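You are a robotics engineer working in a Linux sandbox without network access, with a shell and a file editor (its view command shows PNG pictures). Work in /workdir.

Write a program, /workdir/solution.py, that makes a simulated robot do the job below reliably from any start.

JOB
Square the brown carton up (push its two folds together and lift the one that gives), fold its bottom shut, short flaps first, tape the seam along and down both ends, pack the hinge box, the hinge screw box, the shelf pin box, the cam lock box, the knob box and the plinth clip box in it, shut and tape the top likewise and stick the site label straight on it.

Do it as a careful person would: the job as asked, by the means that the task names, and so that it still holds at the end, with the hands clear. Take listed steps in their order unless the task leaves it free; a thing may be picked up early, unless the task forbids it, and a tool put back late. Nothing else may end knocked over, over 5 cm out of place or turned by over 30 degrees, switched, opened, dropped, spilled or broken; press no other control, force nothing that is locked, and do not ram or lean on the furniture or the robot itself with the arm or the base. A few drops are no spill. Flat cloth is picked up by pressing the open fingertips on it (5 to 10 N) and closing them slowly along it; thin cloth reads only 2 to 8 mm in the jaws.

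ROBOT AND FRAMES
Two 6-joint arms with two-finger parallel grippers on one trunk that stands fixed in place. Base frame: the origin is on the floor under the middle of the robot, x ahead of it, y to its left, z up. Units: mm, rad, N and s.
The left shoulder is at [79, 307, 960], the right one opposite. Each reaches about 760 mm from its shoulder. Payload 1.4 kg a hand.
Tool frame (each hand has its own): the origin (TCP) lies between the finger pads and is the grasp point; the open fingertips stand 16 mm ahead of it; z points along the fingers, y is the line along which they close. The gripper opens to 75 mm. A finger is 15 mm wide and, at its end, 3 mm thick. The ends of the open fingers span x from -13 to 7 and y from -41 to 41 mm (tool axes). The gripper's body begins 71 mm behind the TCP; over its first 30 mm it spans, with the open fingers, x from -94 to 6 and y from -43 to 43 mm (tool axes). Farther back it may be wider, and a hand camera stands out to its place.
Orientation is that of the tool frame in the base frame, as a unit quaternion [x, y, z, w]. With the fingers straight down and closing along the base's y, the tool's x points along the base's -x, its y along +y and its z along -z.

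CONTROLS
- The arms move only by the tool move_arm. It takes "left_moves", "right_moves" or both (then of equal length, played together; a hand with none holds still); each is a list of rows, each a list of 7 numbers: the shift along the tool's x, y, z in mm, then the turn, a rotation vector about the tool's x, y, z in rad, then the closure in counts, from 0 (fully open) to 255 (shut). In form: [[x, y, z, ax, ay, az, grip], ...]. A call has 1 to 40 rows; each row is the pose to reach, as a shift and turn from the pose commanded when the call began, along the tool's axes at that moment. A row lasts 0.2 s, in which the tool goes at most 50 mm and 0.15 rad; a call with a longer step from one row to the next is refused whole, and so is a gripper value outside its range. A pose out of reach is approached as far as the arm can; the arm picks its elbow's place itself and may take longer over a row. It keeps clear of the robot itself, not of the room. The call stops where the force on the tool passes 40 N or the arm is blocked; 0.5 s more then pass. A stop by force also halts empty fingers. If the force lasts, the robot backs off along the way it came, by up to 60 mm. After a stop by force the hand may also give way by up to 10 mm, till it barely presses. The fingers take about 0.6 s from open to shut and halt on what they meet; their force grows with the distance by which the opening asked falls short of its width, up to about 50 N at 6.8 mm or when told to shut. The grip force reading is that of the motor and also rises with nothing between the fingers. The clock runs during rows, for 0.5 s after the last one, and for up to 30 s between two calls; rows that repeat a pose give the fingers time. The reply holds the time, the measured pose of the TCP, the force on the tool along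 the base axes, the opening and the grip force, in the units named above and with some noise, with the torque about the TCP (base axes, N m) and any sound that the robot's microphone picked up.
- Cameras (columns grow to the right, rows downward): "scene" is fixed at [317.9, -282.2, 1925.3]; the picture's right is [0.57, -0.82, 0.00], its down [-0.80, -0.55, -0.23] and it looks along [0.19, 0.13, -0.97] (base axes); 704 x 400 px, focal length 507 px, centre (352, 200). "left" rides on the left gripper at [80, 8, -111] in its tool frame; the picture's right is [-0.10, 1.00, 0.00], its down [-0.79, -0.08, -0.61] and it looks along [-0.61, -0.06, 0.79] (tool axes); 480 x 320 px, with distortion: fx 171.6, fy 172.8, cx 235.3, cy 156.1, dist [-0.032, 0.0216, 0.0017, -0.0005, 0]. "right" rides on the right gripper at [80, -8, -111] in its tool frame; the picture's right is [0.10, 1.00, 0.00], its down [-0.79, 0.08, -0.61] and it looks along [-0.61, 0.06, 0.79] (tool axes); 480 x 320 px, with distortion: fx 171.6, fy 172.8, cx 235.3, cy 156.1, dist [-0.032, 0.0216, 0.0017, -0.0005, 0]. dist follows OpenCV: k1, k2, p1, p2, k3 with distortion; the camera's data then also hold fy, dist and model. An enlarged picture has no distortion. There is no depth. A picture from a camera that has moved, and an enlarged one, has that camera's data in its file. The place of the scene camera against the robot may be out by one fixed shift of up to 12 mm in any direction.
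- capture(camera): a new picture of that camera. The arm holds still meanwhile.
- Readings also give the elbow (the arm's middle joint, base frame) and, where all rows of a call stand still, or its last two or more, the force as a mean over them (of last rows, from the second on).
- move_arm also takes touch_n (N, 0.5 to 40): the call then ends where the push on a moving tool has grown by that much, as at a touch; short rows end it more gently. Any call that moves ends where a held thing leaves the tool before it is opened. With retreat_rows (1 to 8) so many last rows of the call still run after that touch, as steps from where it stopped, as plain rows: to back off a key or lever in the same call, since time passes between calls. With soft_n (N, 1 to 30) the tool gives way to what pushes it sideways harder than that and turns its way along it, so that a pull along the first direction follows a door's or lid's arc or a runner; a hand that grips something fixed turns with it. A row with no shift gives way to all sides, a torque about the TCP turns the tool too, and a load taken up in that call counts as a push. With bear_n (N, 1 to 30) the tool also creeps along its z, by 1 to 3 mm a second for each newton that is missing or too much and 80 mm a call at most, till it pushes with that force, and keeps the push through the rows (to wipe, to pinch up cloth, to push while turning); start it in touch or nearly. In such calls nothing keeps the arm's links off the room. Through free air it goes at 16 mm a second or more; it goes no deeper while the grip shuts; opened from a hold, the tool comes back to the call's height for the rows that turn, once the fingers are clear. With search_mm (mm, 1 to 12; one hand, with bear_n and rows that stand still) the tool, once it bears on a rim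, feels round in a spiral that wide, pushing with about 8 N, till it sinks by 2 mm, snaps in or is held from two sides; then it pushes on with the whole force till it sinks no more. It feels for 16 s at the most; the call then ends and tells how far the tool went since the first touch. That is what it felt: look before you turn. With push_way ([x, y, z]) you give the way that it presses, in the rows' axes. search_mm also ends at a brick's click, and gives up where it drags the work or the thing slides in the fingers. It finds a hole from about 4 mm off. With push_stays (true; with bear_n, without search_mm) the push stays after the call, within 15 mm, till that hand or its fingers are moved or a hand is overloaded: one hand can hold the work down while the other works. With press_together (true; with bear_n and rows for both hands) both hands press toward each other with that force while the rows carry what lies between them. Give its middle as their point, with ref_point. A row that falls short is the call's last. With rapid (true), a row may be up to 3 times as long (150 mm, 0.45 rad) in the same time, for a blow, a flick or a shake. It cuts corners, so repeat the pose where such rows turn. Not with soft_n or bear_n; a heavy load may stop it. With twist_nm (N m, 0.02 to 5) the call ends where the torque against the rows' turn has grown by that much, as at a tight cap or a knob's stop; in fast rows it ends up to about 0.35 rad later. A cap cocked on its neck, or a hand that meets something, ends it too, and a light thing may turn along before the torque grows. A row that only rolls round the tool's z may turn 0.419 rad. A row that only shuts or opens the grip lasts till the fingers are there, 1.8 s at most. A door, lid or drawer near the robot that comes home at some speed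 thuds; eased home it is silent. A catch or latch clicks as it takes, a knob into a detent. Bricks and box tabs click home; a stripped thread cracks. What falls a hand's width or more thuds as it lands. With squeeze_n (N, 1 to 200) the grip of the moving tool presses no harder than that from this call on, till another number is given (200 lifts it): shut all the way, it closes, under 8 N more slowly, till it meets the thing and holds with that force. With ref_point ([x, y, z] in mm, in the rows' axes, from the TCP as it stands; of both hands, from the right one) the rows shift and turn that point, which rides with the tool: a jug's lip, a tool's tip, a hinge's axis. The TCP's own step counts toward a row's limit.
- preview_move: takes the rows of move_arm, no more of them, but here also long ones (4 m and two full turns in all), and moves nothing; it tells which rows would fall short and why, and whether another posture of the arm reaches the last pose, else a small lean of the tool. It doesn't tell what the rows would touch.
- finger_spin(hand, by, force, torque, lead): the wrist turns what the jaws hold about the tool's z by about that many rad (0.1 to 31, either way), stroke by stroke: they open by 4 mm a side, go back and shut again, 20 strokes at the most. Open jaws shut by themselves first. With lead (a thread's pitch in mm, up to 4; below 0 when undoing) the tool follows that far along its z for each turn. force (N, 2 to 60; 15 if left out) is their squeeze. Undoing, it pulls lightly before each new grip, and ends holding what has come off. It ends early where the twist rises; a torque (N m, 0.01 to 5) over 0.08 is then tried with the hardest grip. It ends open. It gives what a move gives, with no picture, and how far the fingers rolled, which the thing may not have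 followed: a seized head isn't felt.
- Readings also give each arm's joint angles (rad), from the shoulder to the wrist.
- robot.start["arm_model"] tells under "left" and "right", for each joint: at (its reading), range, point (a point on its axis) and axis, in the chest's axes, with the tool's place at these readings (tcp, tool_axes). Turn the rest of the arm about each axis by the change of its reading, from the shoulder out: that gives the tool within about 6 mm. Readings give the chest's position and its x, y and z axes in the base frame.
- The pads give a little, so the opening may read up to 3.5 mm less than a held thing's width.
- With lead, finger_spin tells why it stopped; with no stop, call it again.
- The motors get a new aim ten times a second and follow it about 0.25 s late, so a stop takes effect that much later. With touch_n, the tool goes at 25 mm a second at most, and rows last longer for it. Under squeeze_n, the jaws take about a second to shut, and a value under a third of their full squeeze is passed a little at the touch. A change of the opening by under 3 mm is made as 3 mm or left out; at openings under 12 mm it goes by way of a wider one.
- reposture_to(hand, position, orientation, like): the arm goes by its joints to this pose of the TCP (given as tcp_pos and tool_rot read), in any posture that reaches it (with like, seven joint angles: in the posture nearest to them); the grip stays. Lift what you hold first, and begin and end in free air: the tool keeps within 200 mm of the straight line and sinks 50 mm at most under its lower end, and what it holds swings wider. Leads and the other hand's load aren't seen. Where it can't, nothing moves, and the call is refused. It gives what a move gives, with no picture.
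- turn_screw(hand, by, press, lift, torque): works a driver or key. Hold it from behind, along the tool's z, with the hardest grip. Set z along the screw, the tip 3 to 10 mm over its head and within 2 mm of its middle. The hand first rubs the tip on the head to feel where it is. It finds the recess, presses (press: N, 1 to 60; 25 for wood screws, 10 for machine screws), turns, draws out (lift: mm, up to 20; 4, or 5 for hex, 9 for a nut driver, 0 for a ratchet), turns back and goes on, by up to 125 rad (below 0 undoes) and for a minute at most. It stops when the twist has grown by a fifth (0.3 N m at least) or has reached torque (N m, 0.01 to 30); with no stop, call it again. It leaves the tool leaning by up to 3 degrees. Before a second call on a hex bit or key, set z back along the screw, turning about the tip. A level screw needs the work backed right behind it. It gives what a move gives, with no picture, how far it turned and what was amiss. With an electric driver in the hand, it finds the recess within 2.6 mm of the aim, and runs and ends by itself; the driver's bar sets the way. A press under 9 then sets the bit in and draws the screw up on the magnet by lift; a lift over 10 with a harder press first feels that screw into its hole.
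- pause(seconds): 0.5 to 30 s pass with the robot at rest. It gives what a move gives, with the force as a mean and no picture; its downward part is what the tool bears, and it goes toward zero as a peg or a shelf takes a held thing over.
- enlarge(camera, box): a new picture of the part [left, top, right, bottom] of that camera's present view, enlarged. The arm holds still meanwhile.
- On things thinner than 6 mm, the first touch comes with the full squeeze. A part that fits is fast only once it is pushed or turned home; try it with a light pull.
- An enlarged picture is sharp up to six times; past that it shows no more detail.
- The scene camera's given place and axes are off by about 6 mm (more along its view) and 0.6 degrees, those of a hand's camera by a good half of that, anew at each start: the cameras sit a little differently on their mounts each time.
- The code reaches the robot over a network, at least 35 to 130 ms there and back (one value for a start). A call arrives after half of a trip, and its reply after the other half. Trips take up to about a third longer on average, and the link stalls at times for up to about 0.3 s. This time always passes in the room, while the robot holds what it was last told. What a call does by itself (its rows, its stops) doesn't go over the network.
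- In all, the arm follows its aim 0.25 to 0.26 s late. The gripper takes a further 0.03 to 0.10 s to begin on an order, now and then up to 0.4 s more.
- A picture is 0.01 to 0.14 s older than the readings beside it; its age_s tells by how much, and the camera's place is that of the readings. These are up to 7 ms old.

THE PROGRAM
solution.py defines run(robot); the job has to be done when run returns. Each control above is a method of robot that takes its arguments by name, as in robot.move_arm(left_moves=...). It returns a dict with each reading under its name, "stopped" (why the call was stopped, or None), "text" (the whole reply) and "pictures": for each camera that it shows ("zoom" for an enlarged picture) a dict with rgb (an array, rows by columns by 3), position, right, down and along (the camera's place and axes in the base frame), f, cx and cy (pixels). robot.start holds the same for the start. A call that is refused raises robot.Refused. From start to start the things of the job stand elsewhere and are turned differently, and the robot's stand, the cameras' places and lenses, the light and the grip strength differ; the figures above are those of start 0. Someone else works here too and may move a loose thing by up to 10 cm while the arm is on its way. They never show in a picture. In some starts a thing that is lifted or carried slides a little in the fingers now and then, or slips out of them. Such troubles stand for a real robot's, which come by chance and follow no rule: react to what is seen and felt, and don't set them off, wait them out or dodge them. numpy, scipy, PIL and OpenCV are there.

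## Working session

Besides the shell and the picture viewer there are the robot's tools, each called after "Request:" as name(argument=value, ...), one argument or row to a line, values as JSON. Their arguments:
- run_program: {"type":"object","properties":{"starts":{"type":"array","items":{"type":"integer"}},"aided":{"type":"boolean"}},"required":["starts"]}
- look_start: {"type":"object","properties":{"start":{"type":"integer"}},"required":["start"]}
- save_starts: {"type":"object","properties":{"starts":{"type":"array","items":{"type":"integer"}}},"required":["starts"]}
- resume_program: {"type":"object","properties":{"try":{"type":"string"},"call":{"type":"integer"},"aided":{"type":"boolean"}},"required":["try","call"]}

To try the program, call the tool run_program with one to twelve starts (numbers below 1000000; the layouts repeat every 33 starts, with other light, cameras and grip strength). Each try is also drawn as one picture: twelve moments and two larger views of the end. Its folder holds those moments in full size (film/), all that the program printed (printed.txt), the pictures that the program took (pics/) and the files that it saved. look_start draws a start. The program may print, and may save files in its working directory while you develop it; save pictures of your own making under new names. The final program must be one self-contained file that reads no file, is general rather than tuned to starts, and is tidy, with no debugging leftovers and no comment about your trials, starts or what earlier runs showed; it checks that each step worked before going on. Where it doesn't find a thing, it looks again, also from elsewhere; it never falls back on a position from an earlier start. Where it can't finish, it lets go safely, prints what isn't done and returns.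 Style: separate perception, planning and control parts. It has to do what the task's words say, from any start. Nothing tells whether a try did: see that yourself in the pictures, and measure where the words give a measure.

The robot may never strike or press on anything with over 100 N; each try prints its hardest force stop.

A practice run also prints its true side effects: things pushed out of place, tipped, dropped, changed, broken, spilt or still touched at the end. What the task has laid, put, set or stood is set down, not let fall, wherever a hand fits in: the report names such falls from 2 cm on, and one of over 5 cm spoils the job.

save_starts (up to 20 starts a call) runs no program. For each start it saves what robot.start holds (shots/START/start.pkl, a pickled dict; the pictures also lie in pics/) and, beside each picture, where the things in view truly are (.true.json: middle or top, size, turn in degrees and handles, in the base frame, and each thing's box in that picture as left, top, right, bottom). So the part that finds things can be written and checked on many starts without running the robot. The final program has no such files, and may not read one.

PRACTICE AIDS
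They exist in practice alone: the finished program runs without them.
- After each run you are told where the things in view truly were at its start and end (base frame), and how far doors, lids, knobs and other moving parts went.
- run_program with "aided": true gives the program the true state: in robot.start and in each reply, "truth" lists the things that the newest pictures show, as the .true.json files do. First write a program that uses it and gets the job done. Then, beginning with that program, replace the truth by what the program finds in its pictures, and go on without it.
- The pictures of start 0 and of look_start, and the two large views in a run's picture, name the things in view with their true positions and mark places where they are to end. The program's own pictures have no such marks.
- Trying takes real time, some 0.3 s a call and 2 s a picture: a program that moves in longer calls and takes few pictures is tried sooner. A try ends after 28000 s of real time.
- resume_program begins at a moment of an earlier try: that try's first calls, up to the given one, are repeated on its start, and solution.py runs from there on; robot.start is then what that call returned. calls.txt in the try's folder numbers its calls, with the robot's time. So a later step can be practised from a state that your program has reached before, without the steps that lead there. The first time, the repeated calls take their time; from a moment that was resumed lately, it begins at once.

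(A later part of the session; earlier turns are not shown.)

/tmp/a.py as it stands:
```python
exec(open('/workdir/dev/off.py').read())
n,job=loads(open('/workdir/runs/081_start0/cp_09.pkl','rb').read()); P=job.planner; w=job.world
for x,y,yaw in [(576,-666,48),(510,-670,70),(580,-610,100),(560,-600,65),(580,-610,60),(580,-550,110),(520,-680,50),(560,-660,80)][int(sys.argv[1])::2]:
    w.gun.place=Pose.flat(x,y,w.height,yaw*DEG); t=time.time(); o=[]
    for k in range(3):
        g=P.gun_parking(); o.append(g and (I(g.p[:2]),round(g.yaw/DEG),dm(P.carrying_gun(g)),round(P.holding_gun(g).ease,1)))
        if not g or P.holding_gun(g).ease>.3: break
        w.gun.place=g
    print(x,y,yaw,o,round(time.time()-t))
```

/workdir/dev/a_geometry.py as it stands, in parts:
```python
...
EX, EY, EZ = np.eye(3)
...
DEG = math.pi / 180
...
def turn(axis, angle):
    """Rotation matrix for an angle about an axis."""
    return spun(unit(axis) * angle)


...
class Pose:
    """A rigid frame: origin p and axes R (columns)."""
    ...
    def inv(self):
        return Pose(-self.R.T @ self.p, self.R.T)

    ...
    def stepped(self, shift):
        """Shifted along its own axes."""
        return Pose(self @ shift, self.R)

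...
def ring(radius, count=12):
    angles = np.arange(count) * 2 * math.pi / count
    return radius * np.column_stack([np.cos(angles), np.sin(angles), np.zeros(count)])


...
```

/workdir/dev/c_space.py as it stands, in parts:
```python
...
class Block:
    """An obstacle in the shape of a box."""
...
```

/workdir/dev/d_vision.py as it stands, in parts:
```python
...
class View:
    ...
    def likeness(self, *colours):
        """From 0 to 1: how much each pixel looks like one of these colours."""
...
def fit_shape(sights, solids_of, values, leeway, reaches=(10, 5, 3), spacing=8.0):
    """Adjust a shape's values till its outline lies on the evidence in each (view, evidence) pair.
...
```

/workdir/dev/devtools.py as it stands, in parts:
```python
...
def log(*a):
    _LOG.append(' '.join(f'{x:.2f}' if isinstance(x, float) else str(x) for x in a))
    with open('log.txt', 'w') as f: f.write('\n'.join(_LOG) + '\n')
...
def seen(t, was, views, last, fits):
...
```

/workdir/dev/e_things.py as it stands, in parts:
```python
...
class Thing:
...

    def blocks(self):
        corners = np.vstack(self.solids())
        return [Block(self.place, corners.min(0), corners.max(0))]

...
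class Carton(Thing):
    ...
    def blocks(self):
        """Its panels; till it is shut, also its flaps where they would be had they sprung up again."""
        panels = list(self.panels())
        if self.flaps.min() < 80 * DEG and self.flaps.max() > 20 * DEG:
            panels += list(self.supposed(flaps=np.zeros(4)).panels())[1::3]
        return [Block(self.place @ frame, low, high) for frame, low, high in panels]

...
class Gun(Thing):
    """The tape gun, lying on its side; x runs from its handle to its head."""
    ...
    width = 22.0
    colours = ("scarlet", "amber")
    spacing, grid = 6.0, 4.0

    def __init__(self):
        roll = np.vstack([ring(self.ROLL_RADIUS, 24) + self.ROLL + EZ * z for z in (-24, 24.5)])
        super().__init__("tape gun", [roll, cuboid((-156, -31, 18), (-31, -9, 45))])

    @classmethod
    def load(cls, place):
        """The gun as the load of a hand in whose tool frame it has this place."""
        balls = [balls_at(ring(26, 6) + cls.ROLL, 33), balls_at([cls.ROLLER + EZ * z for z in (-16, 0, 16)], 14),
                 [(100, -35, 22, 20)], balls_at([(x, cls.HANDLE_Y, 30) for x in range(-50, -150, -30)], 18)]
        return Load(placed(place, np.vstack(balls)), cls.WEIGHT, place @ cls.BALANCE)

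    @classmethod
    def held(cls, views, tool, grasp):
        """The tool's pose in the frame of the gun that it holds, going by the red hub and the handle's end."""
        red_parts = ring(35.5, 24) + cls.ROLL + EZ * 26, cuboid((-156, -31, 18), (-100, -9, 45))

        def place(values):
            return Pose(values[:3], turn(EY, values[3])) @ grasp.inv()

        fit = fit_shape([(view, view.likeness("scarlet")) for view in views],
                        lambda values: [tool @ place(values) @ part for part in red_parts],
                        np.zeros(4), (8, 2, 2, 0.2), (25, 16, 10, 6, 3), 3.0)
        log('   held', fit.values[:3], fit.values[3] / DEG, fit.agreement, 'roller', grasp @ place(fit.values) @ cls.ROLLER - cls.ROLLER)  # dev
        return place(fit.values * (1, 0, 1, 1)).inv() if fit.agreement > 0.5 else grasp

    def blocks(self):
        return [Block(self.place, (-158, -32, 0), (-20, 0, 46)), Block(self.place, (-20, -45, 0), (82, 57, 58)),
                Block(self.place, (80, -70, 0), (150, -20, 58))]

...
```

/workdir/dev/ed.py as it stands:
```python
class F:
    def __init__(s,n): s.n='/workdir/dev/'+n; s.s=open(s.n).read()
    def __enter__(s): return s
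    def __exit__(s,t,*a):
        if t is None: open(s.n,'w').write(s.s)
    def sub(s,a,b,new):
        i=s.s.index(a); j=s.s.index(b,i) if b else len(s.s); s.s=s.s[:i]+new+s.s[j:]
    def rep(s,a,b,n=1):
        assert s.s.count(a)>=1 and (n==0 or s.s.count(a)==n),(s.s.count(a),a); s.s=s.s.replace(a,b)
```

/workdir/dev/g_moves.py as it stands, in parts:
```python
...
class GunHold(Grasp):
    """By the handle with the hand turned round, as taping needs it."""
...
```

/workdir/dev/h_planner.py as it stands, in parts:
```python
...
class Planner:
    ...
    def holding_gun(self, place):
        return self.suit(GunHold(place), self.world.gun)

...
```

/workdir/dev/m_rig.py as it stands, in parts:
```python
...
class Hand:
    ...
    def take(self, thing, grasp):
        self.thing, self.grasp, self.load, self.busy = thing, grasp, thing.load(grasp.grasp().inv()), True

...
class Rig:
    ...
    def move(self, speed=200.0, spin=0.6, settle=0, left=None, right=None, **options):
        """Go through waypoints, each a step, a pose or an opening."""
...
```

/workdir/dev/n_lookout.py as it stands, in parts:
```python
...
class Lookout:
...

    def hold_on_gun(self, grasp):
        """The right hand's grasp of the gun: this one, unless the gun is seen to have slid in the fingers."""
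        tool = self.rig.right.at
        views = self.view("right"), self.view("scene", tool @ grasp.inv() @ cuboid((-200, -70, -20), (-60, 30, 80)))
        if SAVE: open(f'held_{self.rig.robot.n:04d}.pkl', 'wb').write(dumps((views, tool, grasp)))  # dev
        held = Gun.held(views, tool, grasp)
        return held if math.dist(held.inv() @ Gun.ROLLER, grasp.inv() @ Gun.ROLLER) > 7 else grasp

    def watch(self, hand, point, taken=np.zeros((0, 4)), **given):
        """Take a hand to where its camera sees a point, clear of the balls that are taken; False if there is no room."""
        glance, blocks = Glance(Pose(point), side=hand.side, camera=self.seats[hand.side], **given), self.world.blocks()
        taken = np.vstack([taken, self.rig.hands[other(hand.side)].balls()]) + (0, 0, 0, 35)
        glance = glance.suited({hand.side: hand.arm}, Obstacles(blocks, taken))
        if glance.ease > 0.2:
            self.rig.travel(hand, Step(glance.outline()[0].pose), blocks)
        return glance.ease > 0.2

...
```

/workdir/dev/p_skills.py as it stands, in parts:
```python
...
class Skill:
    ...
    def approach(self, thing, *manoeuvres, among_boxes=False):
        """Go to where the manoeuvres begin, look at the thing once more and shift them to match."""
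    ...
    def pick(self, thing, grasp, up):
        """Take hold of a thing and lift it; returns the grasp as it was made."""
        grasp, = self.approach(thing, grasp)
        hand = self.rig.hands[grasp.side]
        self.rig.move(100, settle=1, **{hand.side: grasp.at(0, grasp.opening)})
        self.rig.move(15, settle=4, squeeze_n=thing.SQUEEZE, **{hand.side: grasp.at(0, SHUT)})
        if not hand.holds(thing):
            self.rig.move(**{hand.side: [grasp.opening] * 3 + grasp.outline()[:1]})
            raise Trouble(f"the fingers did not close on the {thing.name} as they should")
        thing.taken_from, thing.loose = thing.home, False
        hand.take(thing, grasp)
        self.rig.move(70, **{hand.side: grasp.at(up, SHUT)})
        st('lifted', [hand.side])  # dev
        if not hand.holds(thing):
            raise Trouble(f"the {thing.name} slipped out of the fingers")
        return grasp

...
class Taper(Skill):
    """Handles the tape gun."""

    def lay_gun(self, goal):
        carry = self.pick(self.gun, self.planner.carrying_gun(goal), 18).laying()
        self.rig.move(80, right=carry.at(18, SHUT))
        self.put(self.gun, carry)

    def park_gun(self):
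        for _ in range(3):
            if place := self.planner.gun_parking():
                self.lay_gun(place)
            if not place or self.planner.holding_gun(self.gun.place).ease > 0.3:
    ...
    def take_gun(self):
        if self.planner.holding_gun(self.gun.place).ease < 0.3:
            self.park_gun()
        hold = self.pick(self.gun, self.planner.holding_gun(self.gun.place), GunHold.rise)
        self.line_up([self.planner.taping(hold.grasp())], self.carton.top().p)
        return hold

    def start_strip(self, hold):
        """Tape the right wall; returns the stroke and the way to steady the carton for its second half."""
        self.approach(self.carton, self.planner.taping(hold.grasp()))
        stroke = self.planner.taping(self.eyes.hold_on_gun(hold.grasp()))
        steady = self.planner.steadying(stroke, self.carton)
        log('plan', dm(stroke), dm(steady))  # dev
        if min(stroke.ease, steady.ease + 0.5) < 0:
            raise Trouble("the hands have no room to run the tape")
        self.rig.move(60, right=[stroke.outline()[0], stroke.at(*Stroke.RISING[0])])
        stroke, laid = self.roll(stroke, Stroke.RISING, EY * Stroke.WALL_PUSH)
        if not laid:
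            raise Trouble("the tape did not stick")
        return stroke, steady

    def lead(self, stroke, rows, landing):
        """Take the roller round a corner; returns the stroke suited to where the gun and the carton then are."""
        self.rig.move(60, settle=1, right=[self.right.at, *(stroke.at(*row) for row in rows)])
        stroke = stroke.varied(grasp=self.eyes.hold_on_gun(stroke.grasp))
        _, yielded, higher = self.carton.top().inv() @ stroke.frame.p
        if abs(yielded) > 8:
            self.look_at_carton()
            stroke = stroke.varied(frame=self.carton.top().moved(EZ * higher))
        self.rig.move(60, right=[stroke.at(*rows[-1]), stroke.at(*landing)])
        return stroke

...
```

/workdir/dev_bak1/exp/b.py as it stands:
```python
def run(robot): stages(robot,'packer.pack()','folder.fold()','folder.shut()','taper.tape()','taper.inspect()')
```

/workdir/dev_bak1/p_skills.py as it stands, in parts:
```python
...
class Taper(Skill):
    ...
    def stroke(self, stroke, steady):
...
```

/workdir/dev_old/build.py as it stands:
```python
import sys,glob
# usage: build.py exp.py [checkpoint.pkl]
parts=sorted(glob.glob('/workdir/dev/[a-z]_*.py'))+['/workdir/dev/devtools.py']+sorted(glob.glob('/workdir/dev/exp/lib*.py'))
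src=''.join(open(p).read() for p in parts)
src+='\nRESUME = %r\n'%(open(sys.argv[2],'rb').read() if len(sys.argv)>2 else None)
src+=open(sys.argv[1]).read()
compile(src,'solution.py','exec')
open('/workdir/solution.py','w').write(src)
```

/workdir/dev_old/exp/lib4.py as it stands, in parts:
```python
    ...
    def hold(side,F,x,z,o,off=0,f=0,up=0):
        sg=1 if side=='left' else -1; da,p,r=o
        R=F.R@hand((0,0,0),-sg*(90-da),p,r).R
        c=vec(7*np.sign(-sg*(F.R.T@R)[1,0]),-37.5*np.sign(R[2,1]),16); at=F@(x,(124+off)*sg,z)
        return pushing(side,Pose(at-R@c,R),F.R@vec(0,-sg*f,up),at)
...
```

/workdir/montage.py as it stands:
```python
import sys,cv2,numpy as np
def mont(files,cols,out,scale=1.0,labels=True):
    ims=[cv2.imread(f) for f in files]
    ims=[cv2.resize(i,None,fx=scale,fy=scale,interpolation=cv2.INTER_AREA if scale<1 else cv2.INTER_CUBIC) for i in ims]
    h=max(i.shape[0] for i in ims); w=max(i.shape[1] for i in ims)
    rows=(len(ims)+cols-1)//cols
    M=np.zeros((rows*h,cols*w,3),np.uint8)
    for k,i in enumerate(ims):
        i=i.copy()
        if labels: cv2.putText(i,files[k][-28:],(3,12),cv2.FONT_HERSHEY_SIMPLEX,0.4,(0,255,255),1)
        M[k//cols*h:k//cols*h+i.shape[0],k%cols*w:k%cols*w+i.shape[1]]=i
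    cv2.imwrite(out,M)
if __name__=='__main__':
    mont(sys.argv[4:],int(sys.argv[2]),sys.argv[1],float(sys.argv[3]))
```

```bash
cd /workdir; awk '/TROUBLE 294/{p=1} p{print substr($0,1,200)}' runs/085_start18/log.txt | grep -v "roller (" | head -50; ls runs/085_start18 | grep -E "peek_03|saw_03.*jpg" | tr '\n' ' '; python3 montage.py /tmp/m.jpg 1 1.0 runs/085_start18/peek_0355.jpg runs/085_start18/saw_0381.jpg
```

```text
TROUBLE 294 the strip of tape has a gap
    truth: carton 362,-313,876 yaw -67.0 tilt 90, bbf 90, bw 91, fbf 90, lbf 91, lw 89
[299]  saw carton by s [0.33, 0.89] at 444,-278/23 moved -1,-1/0.3 spread 89 flaps 90,90,87,88
    truth: carton 362,-313,876 yaw -67.0 tilt 90, bbf 90, bw 91, fbf 90, lbf 91, lw 89
plan Press() 0.00
[301]  saw carton by s [0.2, 0.88] at 445,-278/23 moved 1,0/-0.5 spread 90 flaps 90,89,87,88
[302] pressed | l tip 424,-233,923 lag 63,-95,169 push 1,-1,-18 g40.0
   press [ -2.5  52.  -11.2]
    truth: carton 362,-313,876 yaw -67.0 tilt 90, bbf 90, bw 91, fbf 90, lbf 91, lw 89, rbf 94
plan GunHold(112) 0.84
[307]  saw tape gun by srl [0.54, 0.93] at 456,-643/16 moved 0,0/0.1
[310] lifted | r tip 424,-672,822 lag -13,4,-30 push 0,0,1 g21.8
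plan Stroke() 1.00
[315]  saw carton by sl [0.27, 0.78] at 444,-277/23 moved -1,0/0.2 spread 90 flaps 90,89,87,87
   held [-0.8 -2.5 -0. ] 1.16 0.90 roller [-0.8  2.5  3.4]
plan Stroke() 1.00 Steady(-112 8) 1.00
   !! 319 heard: rip
   !! 322 heard: rip
   !! 323 heard: rip
   held [-1.6 -2.5 -0.1] 0.87 1.00 roller [-1.5  2.5  2.3]
   !! 328 heard: rip
   !! 330 heard: rip
   !! 331 heard: rip
   !! 332 heard: rip
   !! 335 heard: rip
   !! 336 heard: rip
   !! 337 heard: rip
   !! 338 heard: rip
   !! 339 heard: rip
   !! 340 heard: rip
   held [-0.2 -1.7 -0.3] 3.98 1.00 roller [-0.8  1.7 12.8]
   !! 350 heard: snap
   !! 354 heard: thud | stopped in row 15 (right hand): the held thing left the tool
TROUBLE 354 stopped in row 15 (right hand): the held thing left the tool; the commanded pose is now the measured one
    truth: carton 362,-313,876 yaw -67.0 tilt 90, bbf 90, bw 91, fbf 90, lbf 91, lw 89
[359]  saw carton by s [0.34, 0.91] at 444,-278/23 moved 0,-1/0.3 spread 89 flaps 90,89,87,87
    truth: carton 362,-313,876 yaw -67.0 tilt 90, bbf 90, bw 91, fbf 90, lbf 91, lw 89
plan Press() 0.00
[362]  saw carton by s [0.2, 0.87] at 445,-277/23 moved 1,0/-0.6 spread 90 flaps 90,89,86,87
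[363] pressed | l tip 423,-231,923 lag 62,-94,169 push 2,-3,-18 g40.7
   press [ -3.2  53.9 -11.2]
    truth: carton 362,-313,876 yaw -67.0 tilt 90, bbf 90, bw 91, fbf 90, lbf 91, lw 89, rbf 94
plan GunHold(112) 0.82
[369]  saw tape gun by srl [-0.19, 0.0, np.float64(30.0)] at 467,-648/17 moved 0,0/0.0
[372]  saw tape gun by srl [0.03, 0.0, np.float64(30.0)] at 467,-648/17 moved 0,0/0.0
[377]  saw tape gun by srl [0.01, 0.0, np.float64(30.0)] at 467,-648/17 moved 0,0/0.0
[381]  saw tape gun by srl [0.04, 0.0, np.float64(30.0)] at 467,-648/17 moved 0,0/0.0
TROUBLE 381 the tape gun is not to be seen
    truth: carton 362,-313,876 yaw -67.0 tilt 90, bbf 90, bw 91, fbf 90, lbf 91, lw 89, rbf 94
[387]  saw tape gun by srl [-0.2, 0.0, np.float64(30.0)] at 467,-648/17 moved 0,0/0.0
peek_0303.jpg peek_0355.jpg peek_0364.jpg peek_0382.jpg peek_0399.jpg saw_0301.jpg saw_0307.jpg saw_0315.jpg saw_0359.jpg saw_0362.jpg saw_0369.jpg saw_0372.jpg saw_0377.jpg saw_0381.jpg saw_0387.jpg saw_0390.jpg saw_0394.jpg saw_0398.jpg 
```

View /tmp/m.jpg

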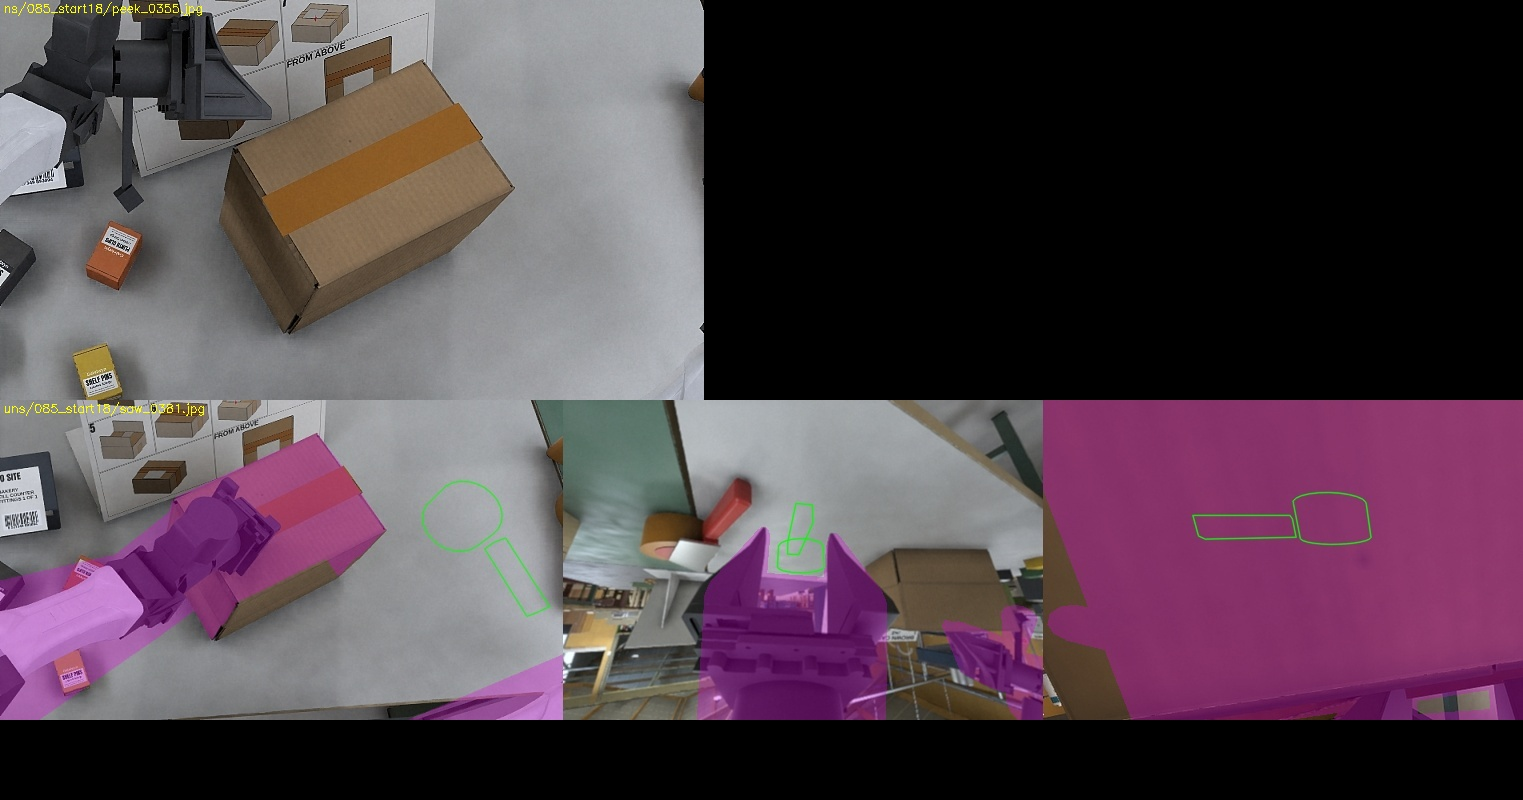

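```bash
cd /workdir/dev; export OMP_NUM_THREADS=1; cat > /tmp/e1.py <<'E'
exec(open('/workdir/dev/ed.py').read())
with F('e_things.py') as f:
    f.sub('''    @classmethod
    def held(cls, views, tool, grasp):''','''    def blocks(self):
        return [Block(self.place, (-158, -32, 0)''','''    @classmethod
    def in_hand(cls, view, place):
        """The gun's place in the tool frame, going by its red hub in a view that is given in that frame.

        From the place given it may have turned about the pads and slid along itself.
        """
        hub, red = ring(35.5, 24) + cls.ROLL + EZ * 26, view.rgb[..., 0] + np.float32(1)

        def slid(values):
            return Pose(np.zeros(3), turn(EY, values[2])) @ place.stepped((*values[:2], 0))

        fit = fit_shape([(view, view.likeness("scarlet") * red / ndimage.maximum_filter(red, 15))],
                        lambda values: [slid(values) @ hub], np.zeros(3), (10, 4, 0.2), (25, 16, 10, 6, 3), 3.0)
        log('   held', fit.values[:2], fit.values[2] / DEG, fit.agreement, 'roller', place.inv() @ slid(fit.values) @ cls.ROLLER - cls.ROLLER)  # dev
        return slid(fit.values) if fit.agreement > 0.5 else place

''')
with F('n_lookout.py') as f:
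    f.sub('''    def hold_on_gun(self, grasp):''','''    def watch(self''','''    def gun_in_hand(self, place):
        """The gun's place in the right hand's tool frame as that hand's camera sees it, searched from this one."""
        view = self.view("right")
        view.pose, view.hidden = self.seats["right"], np.zeros_like(view.hidden)
        return Gun.in_hand(view, place)

''')
with F('p_skills.py') as f:
    f.rep('''        """Take hold of a thing and lift it; returns the grasp as it was made."""
        grasp, = self.approach(thing, grasp)
''','''        """Take hold of a thing and lift it; returns the grasp as it was made."""
        return self.lift(thing, self.seize(thing, grasp), up)

    def seize(self, thing, grasp):
        grasp, = self.approach(thing, grasp)
''')
    f.rep('''        hand.take(thing, grasp)
        self.rig.move(70''','''        hand.take(thing, grasp)
        return grasp

    def lift(self, thing, grasp, up):
        hand = self.rig.hands[grasp.side]
        self.rig.move(70''')
    f.rep('''    """Handles the tape gun."""
''','''    """Handles the tape gun."""

    seen_in_hand = None
''')
    f.rep('''        hold = self.pick(self.gun, self.planner.holding_gun(self.gun.place), GunHold.rise)
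''','''        hold = self.seize(self.gun, self.planner.holding_gun(self.gun.place))
        self.seen_in_hand = self.eyes.gun_in_hand(hold.grasp().inv())
        self.lift(self.gun, hold, hold.rise)
''')
    f.rep('''    def start_strip(self, hold):''','''    def present_grasp(self, grasp):
        """The grasp, changed by as much as the gun has slid in the fingers since it was last seen."""
        before, self.seen_in_hand = self.seen_in_hand, self.eyes.gun_in_hand(self.seen_in_hand)
        return grasp @ before @ self.seen_in_hand.inv()

    def start_strip(self, hold):''')
    f.rep('self.eyes.hold_on_gun(hold.grasp())','self.present_grasp(hold.grasp())')
    f.rep('self.eyes.hold_on_gun(stroke.grasp)','self.present_grasp(stroke.grasp)')
E
python3 /tmp/e1.py; cd ..
for d in runs/07[3-9]_start* runs/08*_start*; do [ -f $d/log.txt ] || continue; n=$(grep -c checkpoint $d/log.txt); s=$(awk '/checkpoint/{s=$3} /lifted/{l=$1} /!!.*left the tool/{printf("[step %s lift%s call %s %s] ", s, l, $2, ($0~/thud/)?"thud":"")}' $d/log.txt); echo "$(basename $d) cps $n $s"; done | awk '$3>=4 || NF>3'
```

```text
073_start0 cps 11 [step 05 lift[106] call 130 ] [step 06 lift[106] call 145 ] 
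073_start1 cps 19 [step 05 lift[119] call 143 ] [step 16 lift[446] call 496 ] 
073_start2 cps 23 [step 13 lift[310] call 325 ] [step 13 lift[379] call 392 ] [step 16 lift[459] call 509 ] 
073_start3 cps 23 
073_start6 cps 9 
073_start7 cps 11 [step 05 lift[107] call 131 ] 
073_start8 cps 23 [step 05 lift[107] call 131 ] 
079_start0 cps 9 [step 05 lift[106] call 130 ] [step 06 lift[106] call 145 ] 
079_start1 cps 4 
079_start10 cps 13 [step 05 lift[105] call 129 ] 
079_start11 cps 23 [step 05 lift[106] call 130 ] [step 06 lift[106] call 145 ] [step 16 lift[443] call 494 ] 
079_start5 cps 23 [step 05 lift[105] call 129 ] [step 16 lift[493] call 532 ] 
079_start6 cps 9 [step 05 lift[107] call 131 ] [step 09 lift[107] call 238 ] 
079_start7 cps 4 
079_start9 cps 23 [step 05 lift[128] call 152 ] [step 13 lift[395] call 411 ] [step 13 lift[466] call 467 ] 
081_start0 cps 9 [step 05 lift[106] call 130 ] [step 06 lift[106] call 146 ] [step 09 lift[202] call 203 ] 
081_start1 cps 23 [step 05 lift[119] call 155 ] [step 16 lift[466] call 505 ] 
081_start10 cps 23 [step 05 lift[105] call 129 ] [step 13 lift[336] call 338 ] [step 16 lift[416] call 455 ] 
081_start12 cps 9 [step 05 lift[155] call 179 ] 
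081_start13 cps 13 [step 05 lift[118] call 142 ] [step 13 lift[315] call 316 ] 
081_start14 cps 23 [step 05 lift[106] call 130 ] 
081_start6 cps 23 [step 05 lift[107] call 131 ] 
081_start7 cps 23 [step 05 lift[107] call 131 ] 
083_start0 cps 0 [step  lift[205] call 206 ] 
084_start0 cps 0 [step  lift[205] call 206 ] 
085_start12 cps 21 [step 15 lift[425] call 464 ] 
085_start13 cps 21 [step 05 lift[118] call 142 ] [step 12 lift[330] call 331 ] 
085_start15 cps 21 [step 05 lift[106] call 143 ] 
085_start16 cps 21 [step 05 lift[117] call 141 ] 
085_start17 cps 17 [step 05 lift[116] call 140 ] [step 06 lift[116] call 156 ] 
085_start18 cps 8 [step 05 lift[92] call 165 ] [step 08 lift[310] call 354 thud] 
085_start19 cps 21 [step 05 lift[116] call 140 ] [step 12 lift[390] call 403 ] 
085_start35 cps 21 
```

```bash
cd /workdir/dev; cat h_planner.py
```

```text
# ======================================================================================
# Planning: where to do what
# ======================================================================================

class Planner:
    """Suits the manoeuvres to the world and picks the places for them."""

    GOOD = 0.45

    def __init__(self, arms, world):
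        self.arms, self.world, self.rated = arms, world, {}

    def suit(self, manoeuvre, *touched, balls=None):
        return manoeuvre.suited(self.arms, Obstacles(self.world.blocks(*touched), balls))

    def supposing(self, **things):
        """A planner for the world as it would be with these things changed."""
        planner = copy.copy(self)
        planner.world = copy.copy(self.world)
        vars(planner.world).update(things)
        return planner

    def room_round(self, balls, *touched):
        """The least distance of some balls from what stands on the table."""
        return Obstacles(self.world.blocks(*touched)[1:]).gaps(balls).min()

    def places(self, xs, ys, yaws):
        return [Pose.flat(x, y, self.world.height, yaw) for x, y, yaw in itertools.product(xs, ys, yaws)]

    def squaring(self, *gone):
        """The anchor and the fork that open the carton where it lies, and the ease of it all."""
        carton = self.world.carton
        base = carton.base()

        @functools.cache
        def after_shift(shift):
            swept = np.vstack([carton.opened(spread * DEG, shift).balls() for spread in (75, 145)])
            room = self.room_round(swept, carton, *gone) / 12
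            square = carton.opened(math.pi / 2, shift)
            strayed = square.supposed(place=square.place.moved((-10, -30, 0)))
            return room if room < 0 else min(room, self.standing_up(square).ease, self.standing_up(strayed).ease + 0.3)

        @functools.cache
        def suited(kind, shift, along):
            return self.suit(kind(base, shift=shift, along=along, spread=carton.spread / DEG), carton, *gone)

        def ease_of(option):
            found = min(after_shift(option[0]), ((base @ (option[1], 125, 0))[0] - self.world.edge - 15) / 10)
            for kind in (Anchor, Fork):
                found = found - 1 if found < 0 else min(found, suited(kind, *option).ease)
            return found

        options = itertools.product((0, 25, 50, 75, 100), (0, -18, 18, -32, 32))
        best, found = choose(options, ease_of, lambda option: option[0] / 500 + abs(option[1]) / 300)
        return suited(Anchor, *best), suited(Fork, *best), found

    def making_room(self, good_enough):
        """Where the gun and then the flat carton have to go for the squaring; None for each that may stay."""
        carton, gun = self.world.carton, self.world.gun
        if self.squaring()[2] > good_enough:
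            return None, None

        def ease_of(place):
            moved = carton.supposed(place=place)
            if place is carton.place:
                return min(self.GOOD, self.squaring(gun)[2]) / self.GOOD
            found = min(self.room_round(moved.balls(), carton, gun) / 10, (place.p[0] - self.world.edge - 95) / 10)
            found = found if found < 0 else min(found, *(slide.ease for slide in self.sliding(place, gun)))
            found = found if found < 0 else min(found, self.supposing(carton=moved).squaring(gun)[2])
            return min(self.GOOD, found) / self.GOOD

        x, y, _ = carton.place.p
        places = self.places(x + vec(0, -35, 35, -70, 70, 100), y + vec(0, -25, -50, 25, 50),
                             {carton.place.yaw, np.clip(carton.place.yaw, -3 * DEG, 8 * DEG)})
        place, _ = choose([carton.place, *places], ease_of,
                          lambda place: 0.1 * (place is not carton.place) + carton.place.gap(place)[0] / 500)
        later = self.supposing(carton=carton.supposed(place=place))
        blocked = later.squaring()[2] < 0.8 * min(self.GOOD, later.squaring(gun)[2])
        blocked |= place is not carton.place and Obstacles(gun.blocks()).gaps(later.world.carton.balls()).min() < 8
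        return self.gun_aside(later) if blocked else None, None if place is carton.place else place

    def sliding(self, goal, *gone):
        carton = self.world.carton
        return [self.suit(Slide(carton.place, goal=goal, side=side), carton, *gone) for side in SIDES]

    def carrying_gun(self, goal):
        """The manoeuvre that lays the gun down at a goal; its ease takes in the room that the gun has there."""
        gun = self.world.gun
        balls = gun.load(goal).balls
        room = min(self.room_round(balls, gun) / 15, (balls[:, 0].min() - self.world.edge + 25) / 20)
        if room < 0:
            return GunCarry(gun.place, ease=room - 1)
        if gun.place not in self.rated:
            self.rated[gun.place] = self.suit(GunCarry(gun.place, goal=gun.place), gun).ease
        kind = GunCarry if self.rated[gun.place] > 0.05 or gun.place.yaw < 40 * DEG else GunTurn
        carry = self.suit(kind(gun.place, goal=goal), gun)
        return carry.varied(ease=min(room, carry.ease))

    def gun_aside(self, later):
        gun = self.world.gun

        def ease_of(place):
            moved = gun.supposed(place=place)
            found = min(self.carrying_gun(place).ease, later.room_round(gun.load(place).balls, gun) / 15)
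            found = found if found < 0 else min(found, later.supposing(gun=moved).squaring()[2])
            return min(self.GOOD, found) / self.GOOD

        x, y, _ = gun.place.p
        places = self.places(x + vec(0, -50, 40, -100), y - vec(30, 60, 90, 120), vec(15, 0, -15) * DEG)
        return choose(places, ease_of, lambda place: np.dot(gun.place.gap(place), (1 / 500, 0.2)))[0]

    def holding_gun(self, place):
        return self.suit(GunHold(place), self.world.gun)

    def taping(self, grasp):
        return self.suit(Stroke(self.world.carton.top(), grasp=grasp), self.world.carton)

    def steadying(self, stroke, *touched):
        return self.suit(Steady(stroke.frame), *touched, balls=stroke.balls(self.arms["right"]) + (0, 0, 0, 10))

    def gun_parking(self):
        """Where to lay the gun so that it can be taken for taping and is out of the carton's way.

        If it can't be brought there in one go, a place on the way; None if it is as well off where it is.
        """
        world = self.world
        at_work = [world.carton.standing(self.work_place(shut, world.gun), shut) for shut in (False, True)]
        carton = Obstacles([block for each in (world.carton, *at_work) for block in each.blocks()])

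        def ease_of(place, manoeuvres=(self.holding_gun, self.carrying_gun)):
            found = min(1, (carton.gaps(Gun.load(place).balls).min() - 30) / 30)
            for manoeuvre in manoeuvres:
                found = found - 1 if found < 0 else min(found, manoeuvre(place).ease)
            return found

        def off_course(place):
            return math.dist(place.p[:2], (410, -550)) / 400

        yaws = vec(35, 45, 55, 65) * DEG
        best, found = choose(self.places(range(380, 501, 30), range(-505, -641, -15), yaws), ease_of, off_course)
        if found < 0:
            yaws = world.gun.place.yaw + vec(0, -25, 25, -50, 50) * DEG
            best, found = choose(self.places((400, 440, 480), (-560, -600, -640), yaws),
                                 lambda place: ease_of(place, [self.carrying_gun]), off_course)
        return best if found > max(0, ease_of(world.gun.place, [self.holding_gun]) + 0.2) else None

    def gun_return(self):
        """Where to put the gun back: as it was found, or as near to that as the hand has room for."""
        home = self.world.gun.home
        places = self.places(*home.p[:2, None] + vec(0, -13, 13, -25, 25), home.yaw + vec(0, 11, -11, -21) * DEG)
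        return choose(places, lambda place: min(1, self.carrying_gun(place).ease / self.GOOD),
                      lambda place: np.dot(home.gap(place), (0.01, 1)))[0]

    def handling(self, place, shut):
        """How easily the arms do their most awkward work on a carton that stands at this place."""
        key, world = (*place.p, place.yaw, shut), self.world
        if key not in self.rated:
            carton, movable = Carton().standing(place, shut), (world.carton, world.gun, *world.boxes)
            stroke = Stroke(carton.top(), grasp=GunHold(None, pitch=105).grasp())
            grasp = BoxGrasp(None, box=world.boxes[0], pitch=84, lean=0, twist=0).grasp()
            awkward = [NearFlap(carton.crease(Carton.NEAR), start=0), FarFlap(carton.crease(Carton.FAR), start=0),
                       RightFlap(carton.crease(Carton.RIGHT)), stroke,
                       *[Stow(place, slot=Pose.flat(30, 0, 7, -math.pi / 2), grasp=grasp)] * shut]
            found = min(self.suit(manoeuvre, *movable).ease for manoeuvre in awkward)
            self.rated[key] = found if found < 0 else min(found, self.steadying(stroke, *movable).ease)
        return self.rated[key]

    def work_place(self, shut, *gone):
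        """Where to stand the carton: well within reach, clear of everything, and in the end clear of the gun's own place."""
        world = self.world
        standing = world.carton.standing(Pose(), shut).balls()
        obstacles = Obstacles(world.blocks(world.carton, *gone)[1:])
        gun_at_home = Obstacles(world.gun.supposed(place=world.gun.home).blocks())

        def ease_of(place):
            balls = placed(place, standing)
            found = min(obstacles.gaps(balls).min() / 30, gun_at_home.gaps(balls).min() / 20 if shut else 1,
                        (place.p[0] - world.edge - 90) / 20)
            return found - 2 if found < 0.2 else min(found, self.handling(place, shut))

        places = self.places(range(425, 501, 15), range(-330, -224, 15), vec(21, 24, 27) * DEG)
        best = Pose.flat(455, -285, world.height, 24 * DEG)
        return choose(places, ease_of, lambda place: np.dot(best.gap(place), (1 / 200, 1)))[0]

    def standing_up(self, carton):
        edge = carton.place.stepped((carton.depth(), -85 * math.cos(carton.spread), 0))
        length = carton.depth() + Carton.HALF_HEIGHT + Carton.FLAP
        landing = EX * (Carton.HALF_WIDTH - (15 if carton.other_end_shut else 0))
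        goal = self.work_place(carton.other_end_shut).stepped(-landing)
        return self.suit(StandUp(edge, goal=goal, length=length, landing=landing), carton)

    def dragging(self):
        """The manoeuvre that takes the standing carton to its work place; None if it is near enough."""
        carton = self.world.carton
        goal = self.work_place(carton.other_end_shut)
        shift, angle = carton.place.gap(goal)
        if shift < 14 and angle < 2.5 * DEG:
            return None
        crease, goal = (each.crease(Carton.NEAR) for each in (carton, carton.supposed(place=goal)))
        left, _, near, _ = carton.flaps / DEG
        drags = [EndDrag(crease, goal=goal, angle=near)] * int(left > 70 and not carton.taped)
        drags += [Drag(crease, goal=goal)] * int(near < 15)
        return max((self.suit(drag, carton) for drag in drags), key=lambda drag: drag.ease, default=None)

    def laying_down(self):
        """For both hands, the manoeuvre that lays the carton down with its open end toward the robot."""
        world, carton = self.world, self.world.carton
        foot = carton.place.stepped((Carton.HALF_WIDTH, 0, 0))

        @functools.cache
        def suited(goal, side):
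            return self.suit(LayDown(foot, goal=goal, side=side), carton)

        def ease_of(goal):
            laid = carton.laid_down(goal)
            found = min(1, self.room_round(laid.balls(), carton) / 40, (laid.corners()[:, 0].min() - world.edge - 5) / 20)
            for side in SIDES:
                found = found - 1 if found < 0 else min(found, suited(goal, side).ease)
            return found if found < 0 else min(found, self.standing_up(laid).ease)

        goals = self.places(range(290, 441, 25), range(-200, -291, -30), vec(5, 14) * DEG)
        best, _ = choose(goals, ease_of, lambda goal: math.dist(goal.p[:2], (365, -245)) / 400)
        return [suited(best, side) for side in SIDES]

    def taking_box(self, box, sides=("right",), **given):
        options = [self.suit(BoxGrasp(end, box=box, side=side, **given), box) for side in sides for end in box.ends()]
        return max(options, key=lambda grasp: grasp.ease - (abs(grasp.pitch - 84) / 4 + abs(grasp.lean) + abs(grasp.twist)) / 100)

    def fetching(self, box, pitch):
        """The grasps that bring a box into the right hand at this pitch: that one alone, or by way of another place."""
        plain = dict(lean=0, twist=0)
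        direct = self.taking_box(box, pitch=pitch, **plain)
        if direct.ease > self.GOOD:
            return [direct]
        first = self.taking_box(box, SIDES)

        def laying(goal):
            return self.suit(first.varied(frame=goal, **plain), box)

        def ease_of(goal):
            found = min(1, self.room_round(box.load(goal).balls, box) / 30, (goal.p[0] - self.world.edge - 45) / 15)
            found = found - 2 if found < 0 else min(found, laying(goal).ease)
            return found - 1 if found < 0 else min(found, self.taking_box(box.supposed(place=goal), pitch=pitch, **plain).ease)

        yaws = vec(0, -25, 25, -55, 55, -85, 85) * DEG
        goals = self.places(range(270, 541, 30), range(-90, 211, 30), yaws) + self.places(*box.place.p[:2, None], yaws)
        goal, found = choose(goals, ease_of, lambda goal: math.dist(goal.p[:2], (380, 0)) / 500 + abs(goal.yaw) / 10)
        return [direct] if direct.ease > min(first.ease, found) else [first, laying(goal).varied(ease=found)]

    def sweeping(self, box):
        """The sweep that topples a box toward where there is most room for it."""
        def rated(side, course):
            sweep = self.suit(Sweep(Pose(box.place.p), side=side, course=course), box)
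            ahead = balls_at([sweep.at(along, 20).pose @ TIP for along in (50, 90)], 0.0)
            room = min(self.room_round(ahead, box), ahead[-1, 0] - self.world.edge, self.world.leftmost + 40 - ahead[-1, 1])
            return sweep.varied(ease=min(3 * sweep.ease, room / 100))

        return max(itertools.starmap(rated, itertools.product(SIDES, range(0, 360, 30))), key=lambda sweep: sweep.ease)

    def next_box(self):
        """The grasps for the first of the loose boxes that the hands have room to fetch."""
        pitch, plans = 55 if len(self.world.carton.contents) < 2 else 84, []
        for box in self.world.loose_boxes():
            plans.append(self.fetching(box, pitch))
            if min(grasp.ease for grasp in plans[-1]) > 0.2:
                break
        return max(plans, key=lambda plan: min(grasp.ease for grasp in plan))

    def slot(self, box):
        """Where the next box goes in the carton: two rows from the right wall on, then on top of these.

        The left end stays empty, so that its flap can be bent far enough in.
        """
        contents = self.world.carton.contents
        row, side = contents[len(contents) % 2::2], 1 if len(contents) % 2 else -1
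        if len(row) < 2:
            y, z = sum(each.length + 9 for each in row) + box.length / 2 - 111, 7
        else:
            y, z = -14, 6 + max(each.height for each in row)
        return Pose.flat(side * (box.width / 2 + 4.5), y, z, -math.pi / 2)

    def stowing(self, grasp):
        carton = self.world.carton
        return self.suit(Stow(carton.place, slot=self.slot(grasp.box), grasp=grasp.grasp()), carton)

    def labelling(self):
        """How to take the label, and how to lay it along the seam on the near half of the carton's top."""
        world = self.world
        close_work = self.supposing(carton=world.carton.supposed(place=world.carton.place.moved(-6 * EZ)))

        @functools.cache
        def suited(side, twist, roll, way):
            place = world.carton.top() @ Pose.flat(-40, 0, 2 - Label.HEIGHT, way * DEG)
            hold = dict(side=side, twist=twist, roll=roll)
            grasp = self.suit(LabelGrasp(world.label.place, **hold), world.label)
            return grasp, close_work.suit(LabelLaying(place, **hold))

        options = [("left", 0, 90, -90), ("left", 0, -90, -90), ("left", -15, 90, -90), ("left", -30, 90, -90),
                   ("right", -45, 90, 90), ("right", -60, 90, 90), ("right", -30, 90, 90), ("right", 0, -90, -90)]
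        best, _ = choose(options, lambda option: min(each.ease for each in suited(*option)),
                         lambda option: 0.04 * options.index(option))
        return suited(*best)

    def dabbing(self):
        label, carton = self.world.label, self.world.carton
        return self.suit(Dab(Pose.flat(*label.place.p[:2], carton.top().p[2] + 2, carton.place.yaw)), carton)
```

```bash
cd /workdir/dev; grep -n "in_hand\|present_grasp\|hold_on_gun\|def seize\|def lift" [a-z]_*.py; cat build.py; cat exp/b.py
```

```text
e_things.py:321:    def in_hand(cls, view, place):
g_moves.py:441:    def lifting(self, push):
n_lookout.py:108:    def gun_in_hand(self, place):
n_lookout.py:112:        return Gun.in_hand(view, place)
p_skills.py:61:    def seize(self, thing, grasp):
p_skills.py:73:    def lift(self, thing, grasp, up):
p_skills.py:397:    seen_in_hand = None
p_skills.py:441:        self.seen_in_hand = self.eyes.gun_in_hand(hold.grasp().inv())
p_skills.py:446:    def present_grasp(self, grasp):
p_skills.py:448:        before, self.seen_in_hand = self.seen_in_hand, self.eyes.gun_in_hand(self.seen_in_hand)
p_skills.py:449:        return grasp @ before @ self.seen_in_hand.inv()
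p_skills.py:454:        stroke = self.planner.taping(self.present_grasp(hold.grasp()))
p_skills.py:468:        stroke = stroke.varied(grasp=self.present_grasp(stroke.grasp))
import sys,glob
# usage: build.py exp.py [checkpoint.pkl]   |  build.py final
parts=sorted(glob.glob('/workdir/dev/[a-z]_*.py'))
src=''.join(open(p).read() for p in parts)
if sys.argv[1]=='final':
    src=''.join(l for l in src.splitlines(True) if not l.rstrip().endswith('# dev'))
else:
    src+=open('/workdir/dev/devtools.py').read()+'\nRESUME = %r\n'%([open(a,'rb').read() for a in sys.argv[2:]],)+open(sys.argv[1]).read()
compile(src,'solution.py','exec')
open('/workdir/solution.py','w').write(src)
FIRST=8; LAST=8
```

```bash
cd /workdir/dev; export OMP_NUM_THREADS=1; python3 build.py exp/a.py && timeout 400 python3 dry.py 3 2>&1 | tail -5
```

```text
plan LabelGrasp(35) 1.00
plan LabelLaying(45) 1.00
plan Dab(80 90) 1.00
The carton is packed, taped and labelled.
dry ok 777 s
```

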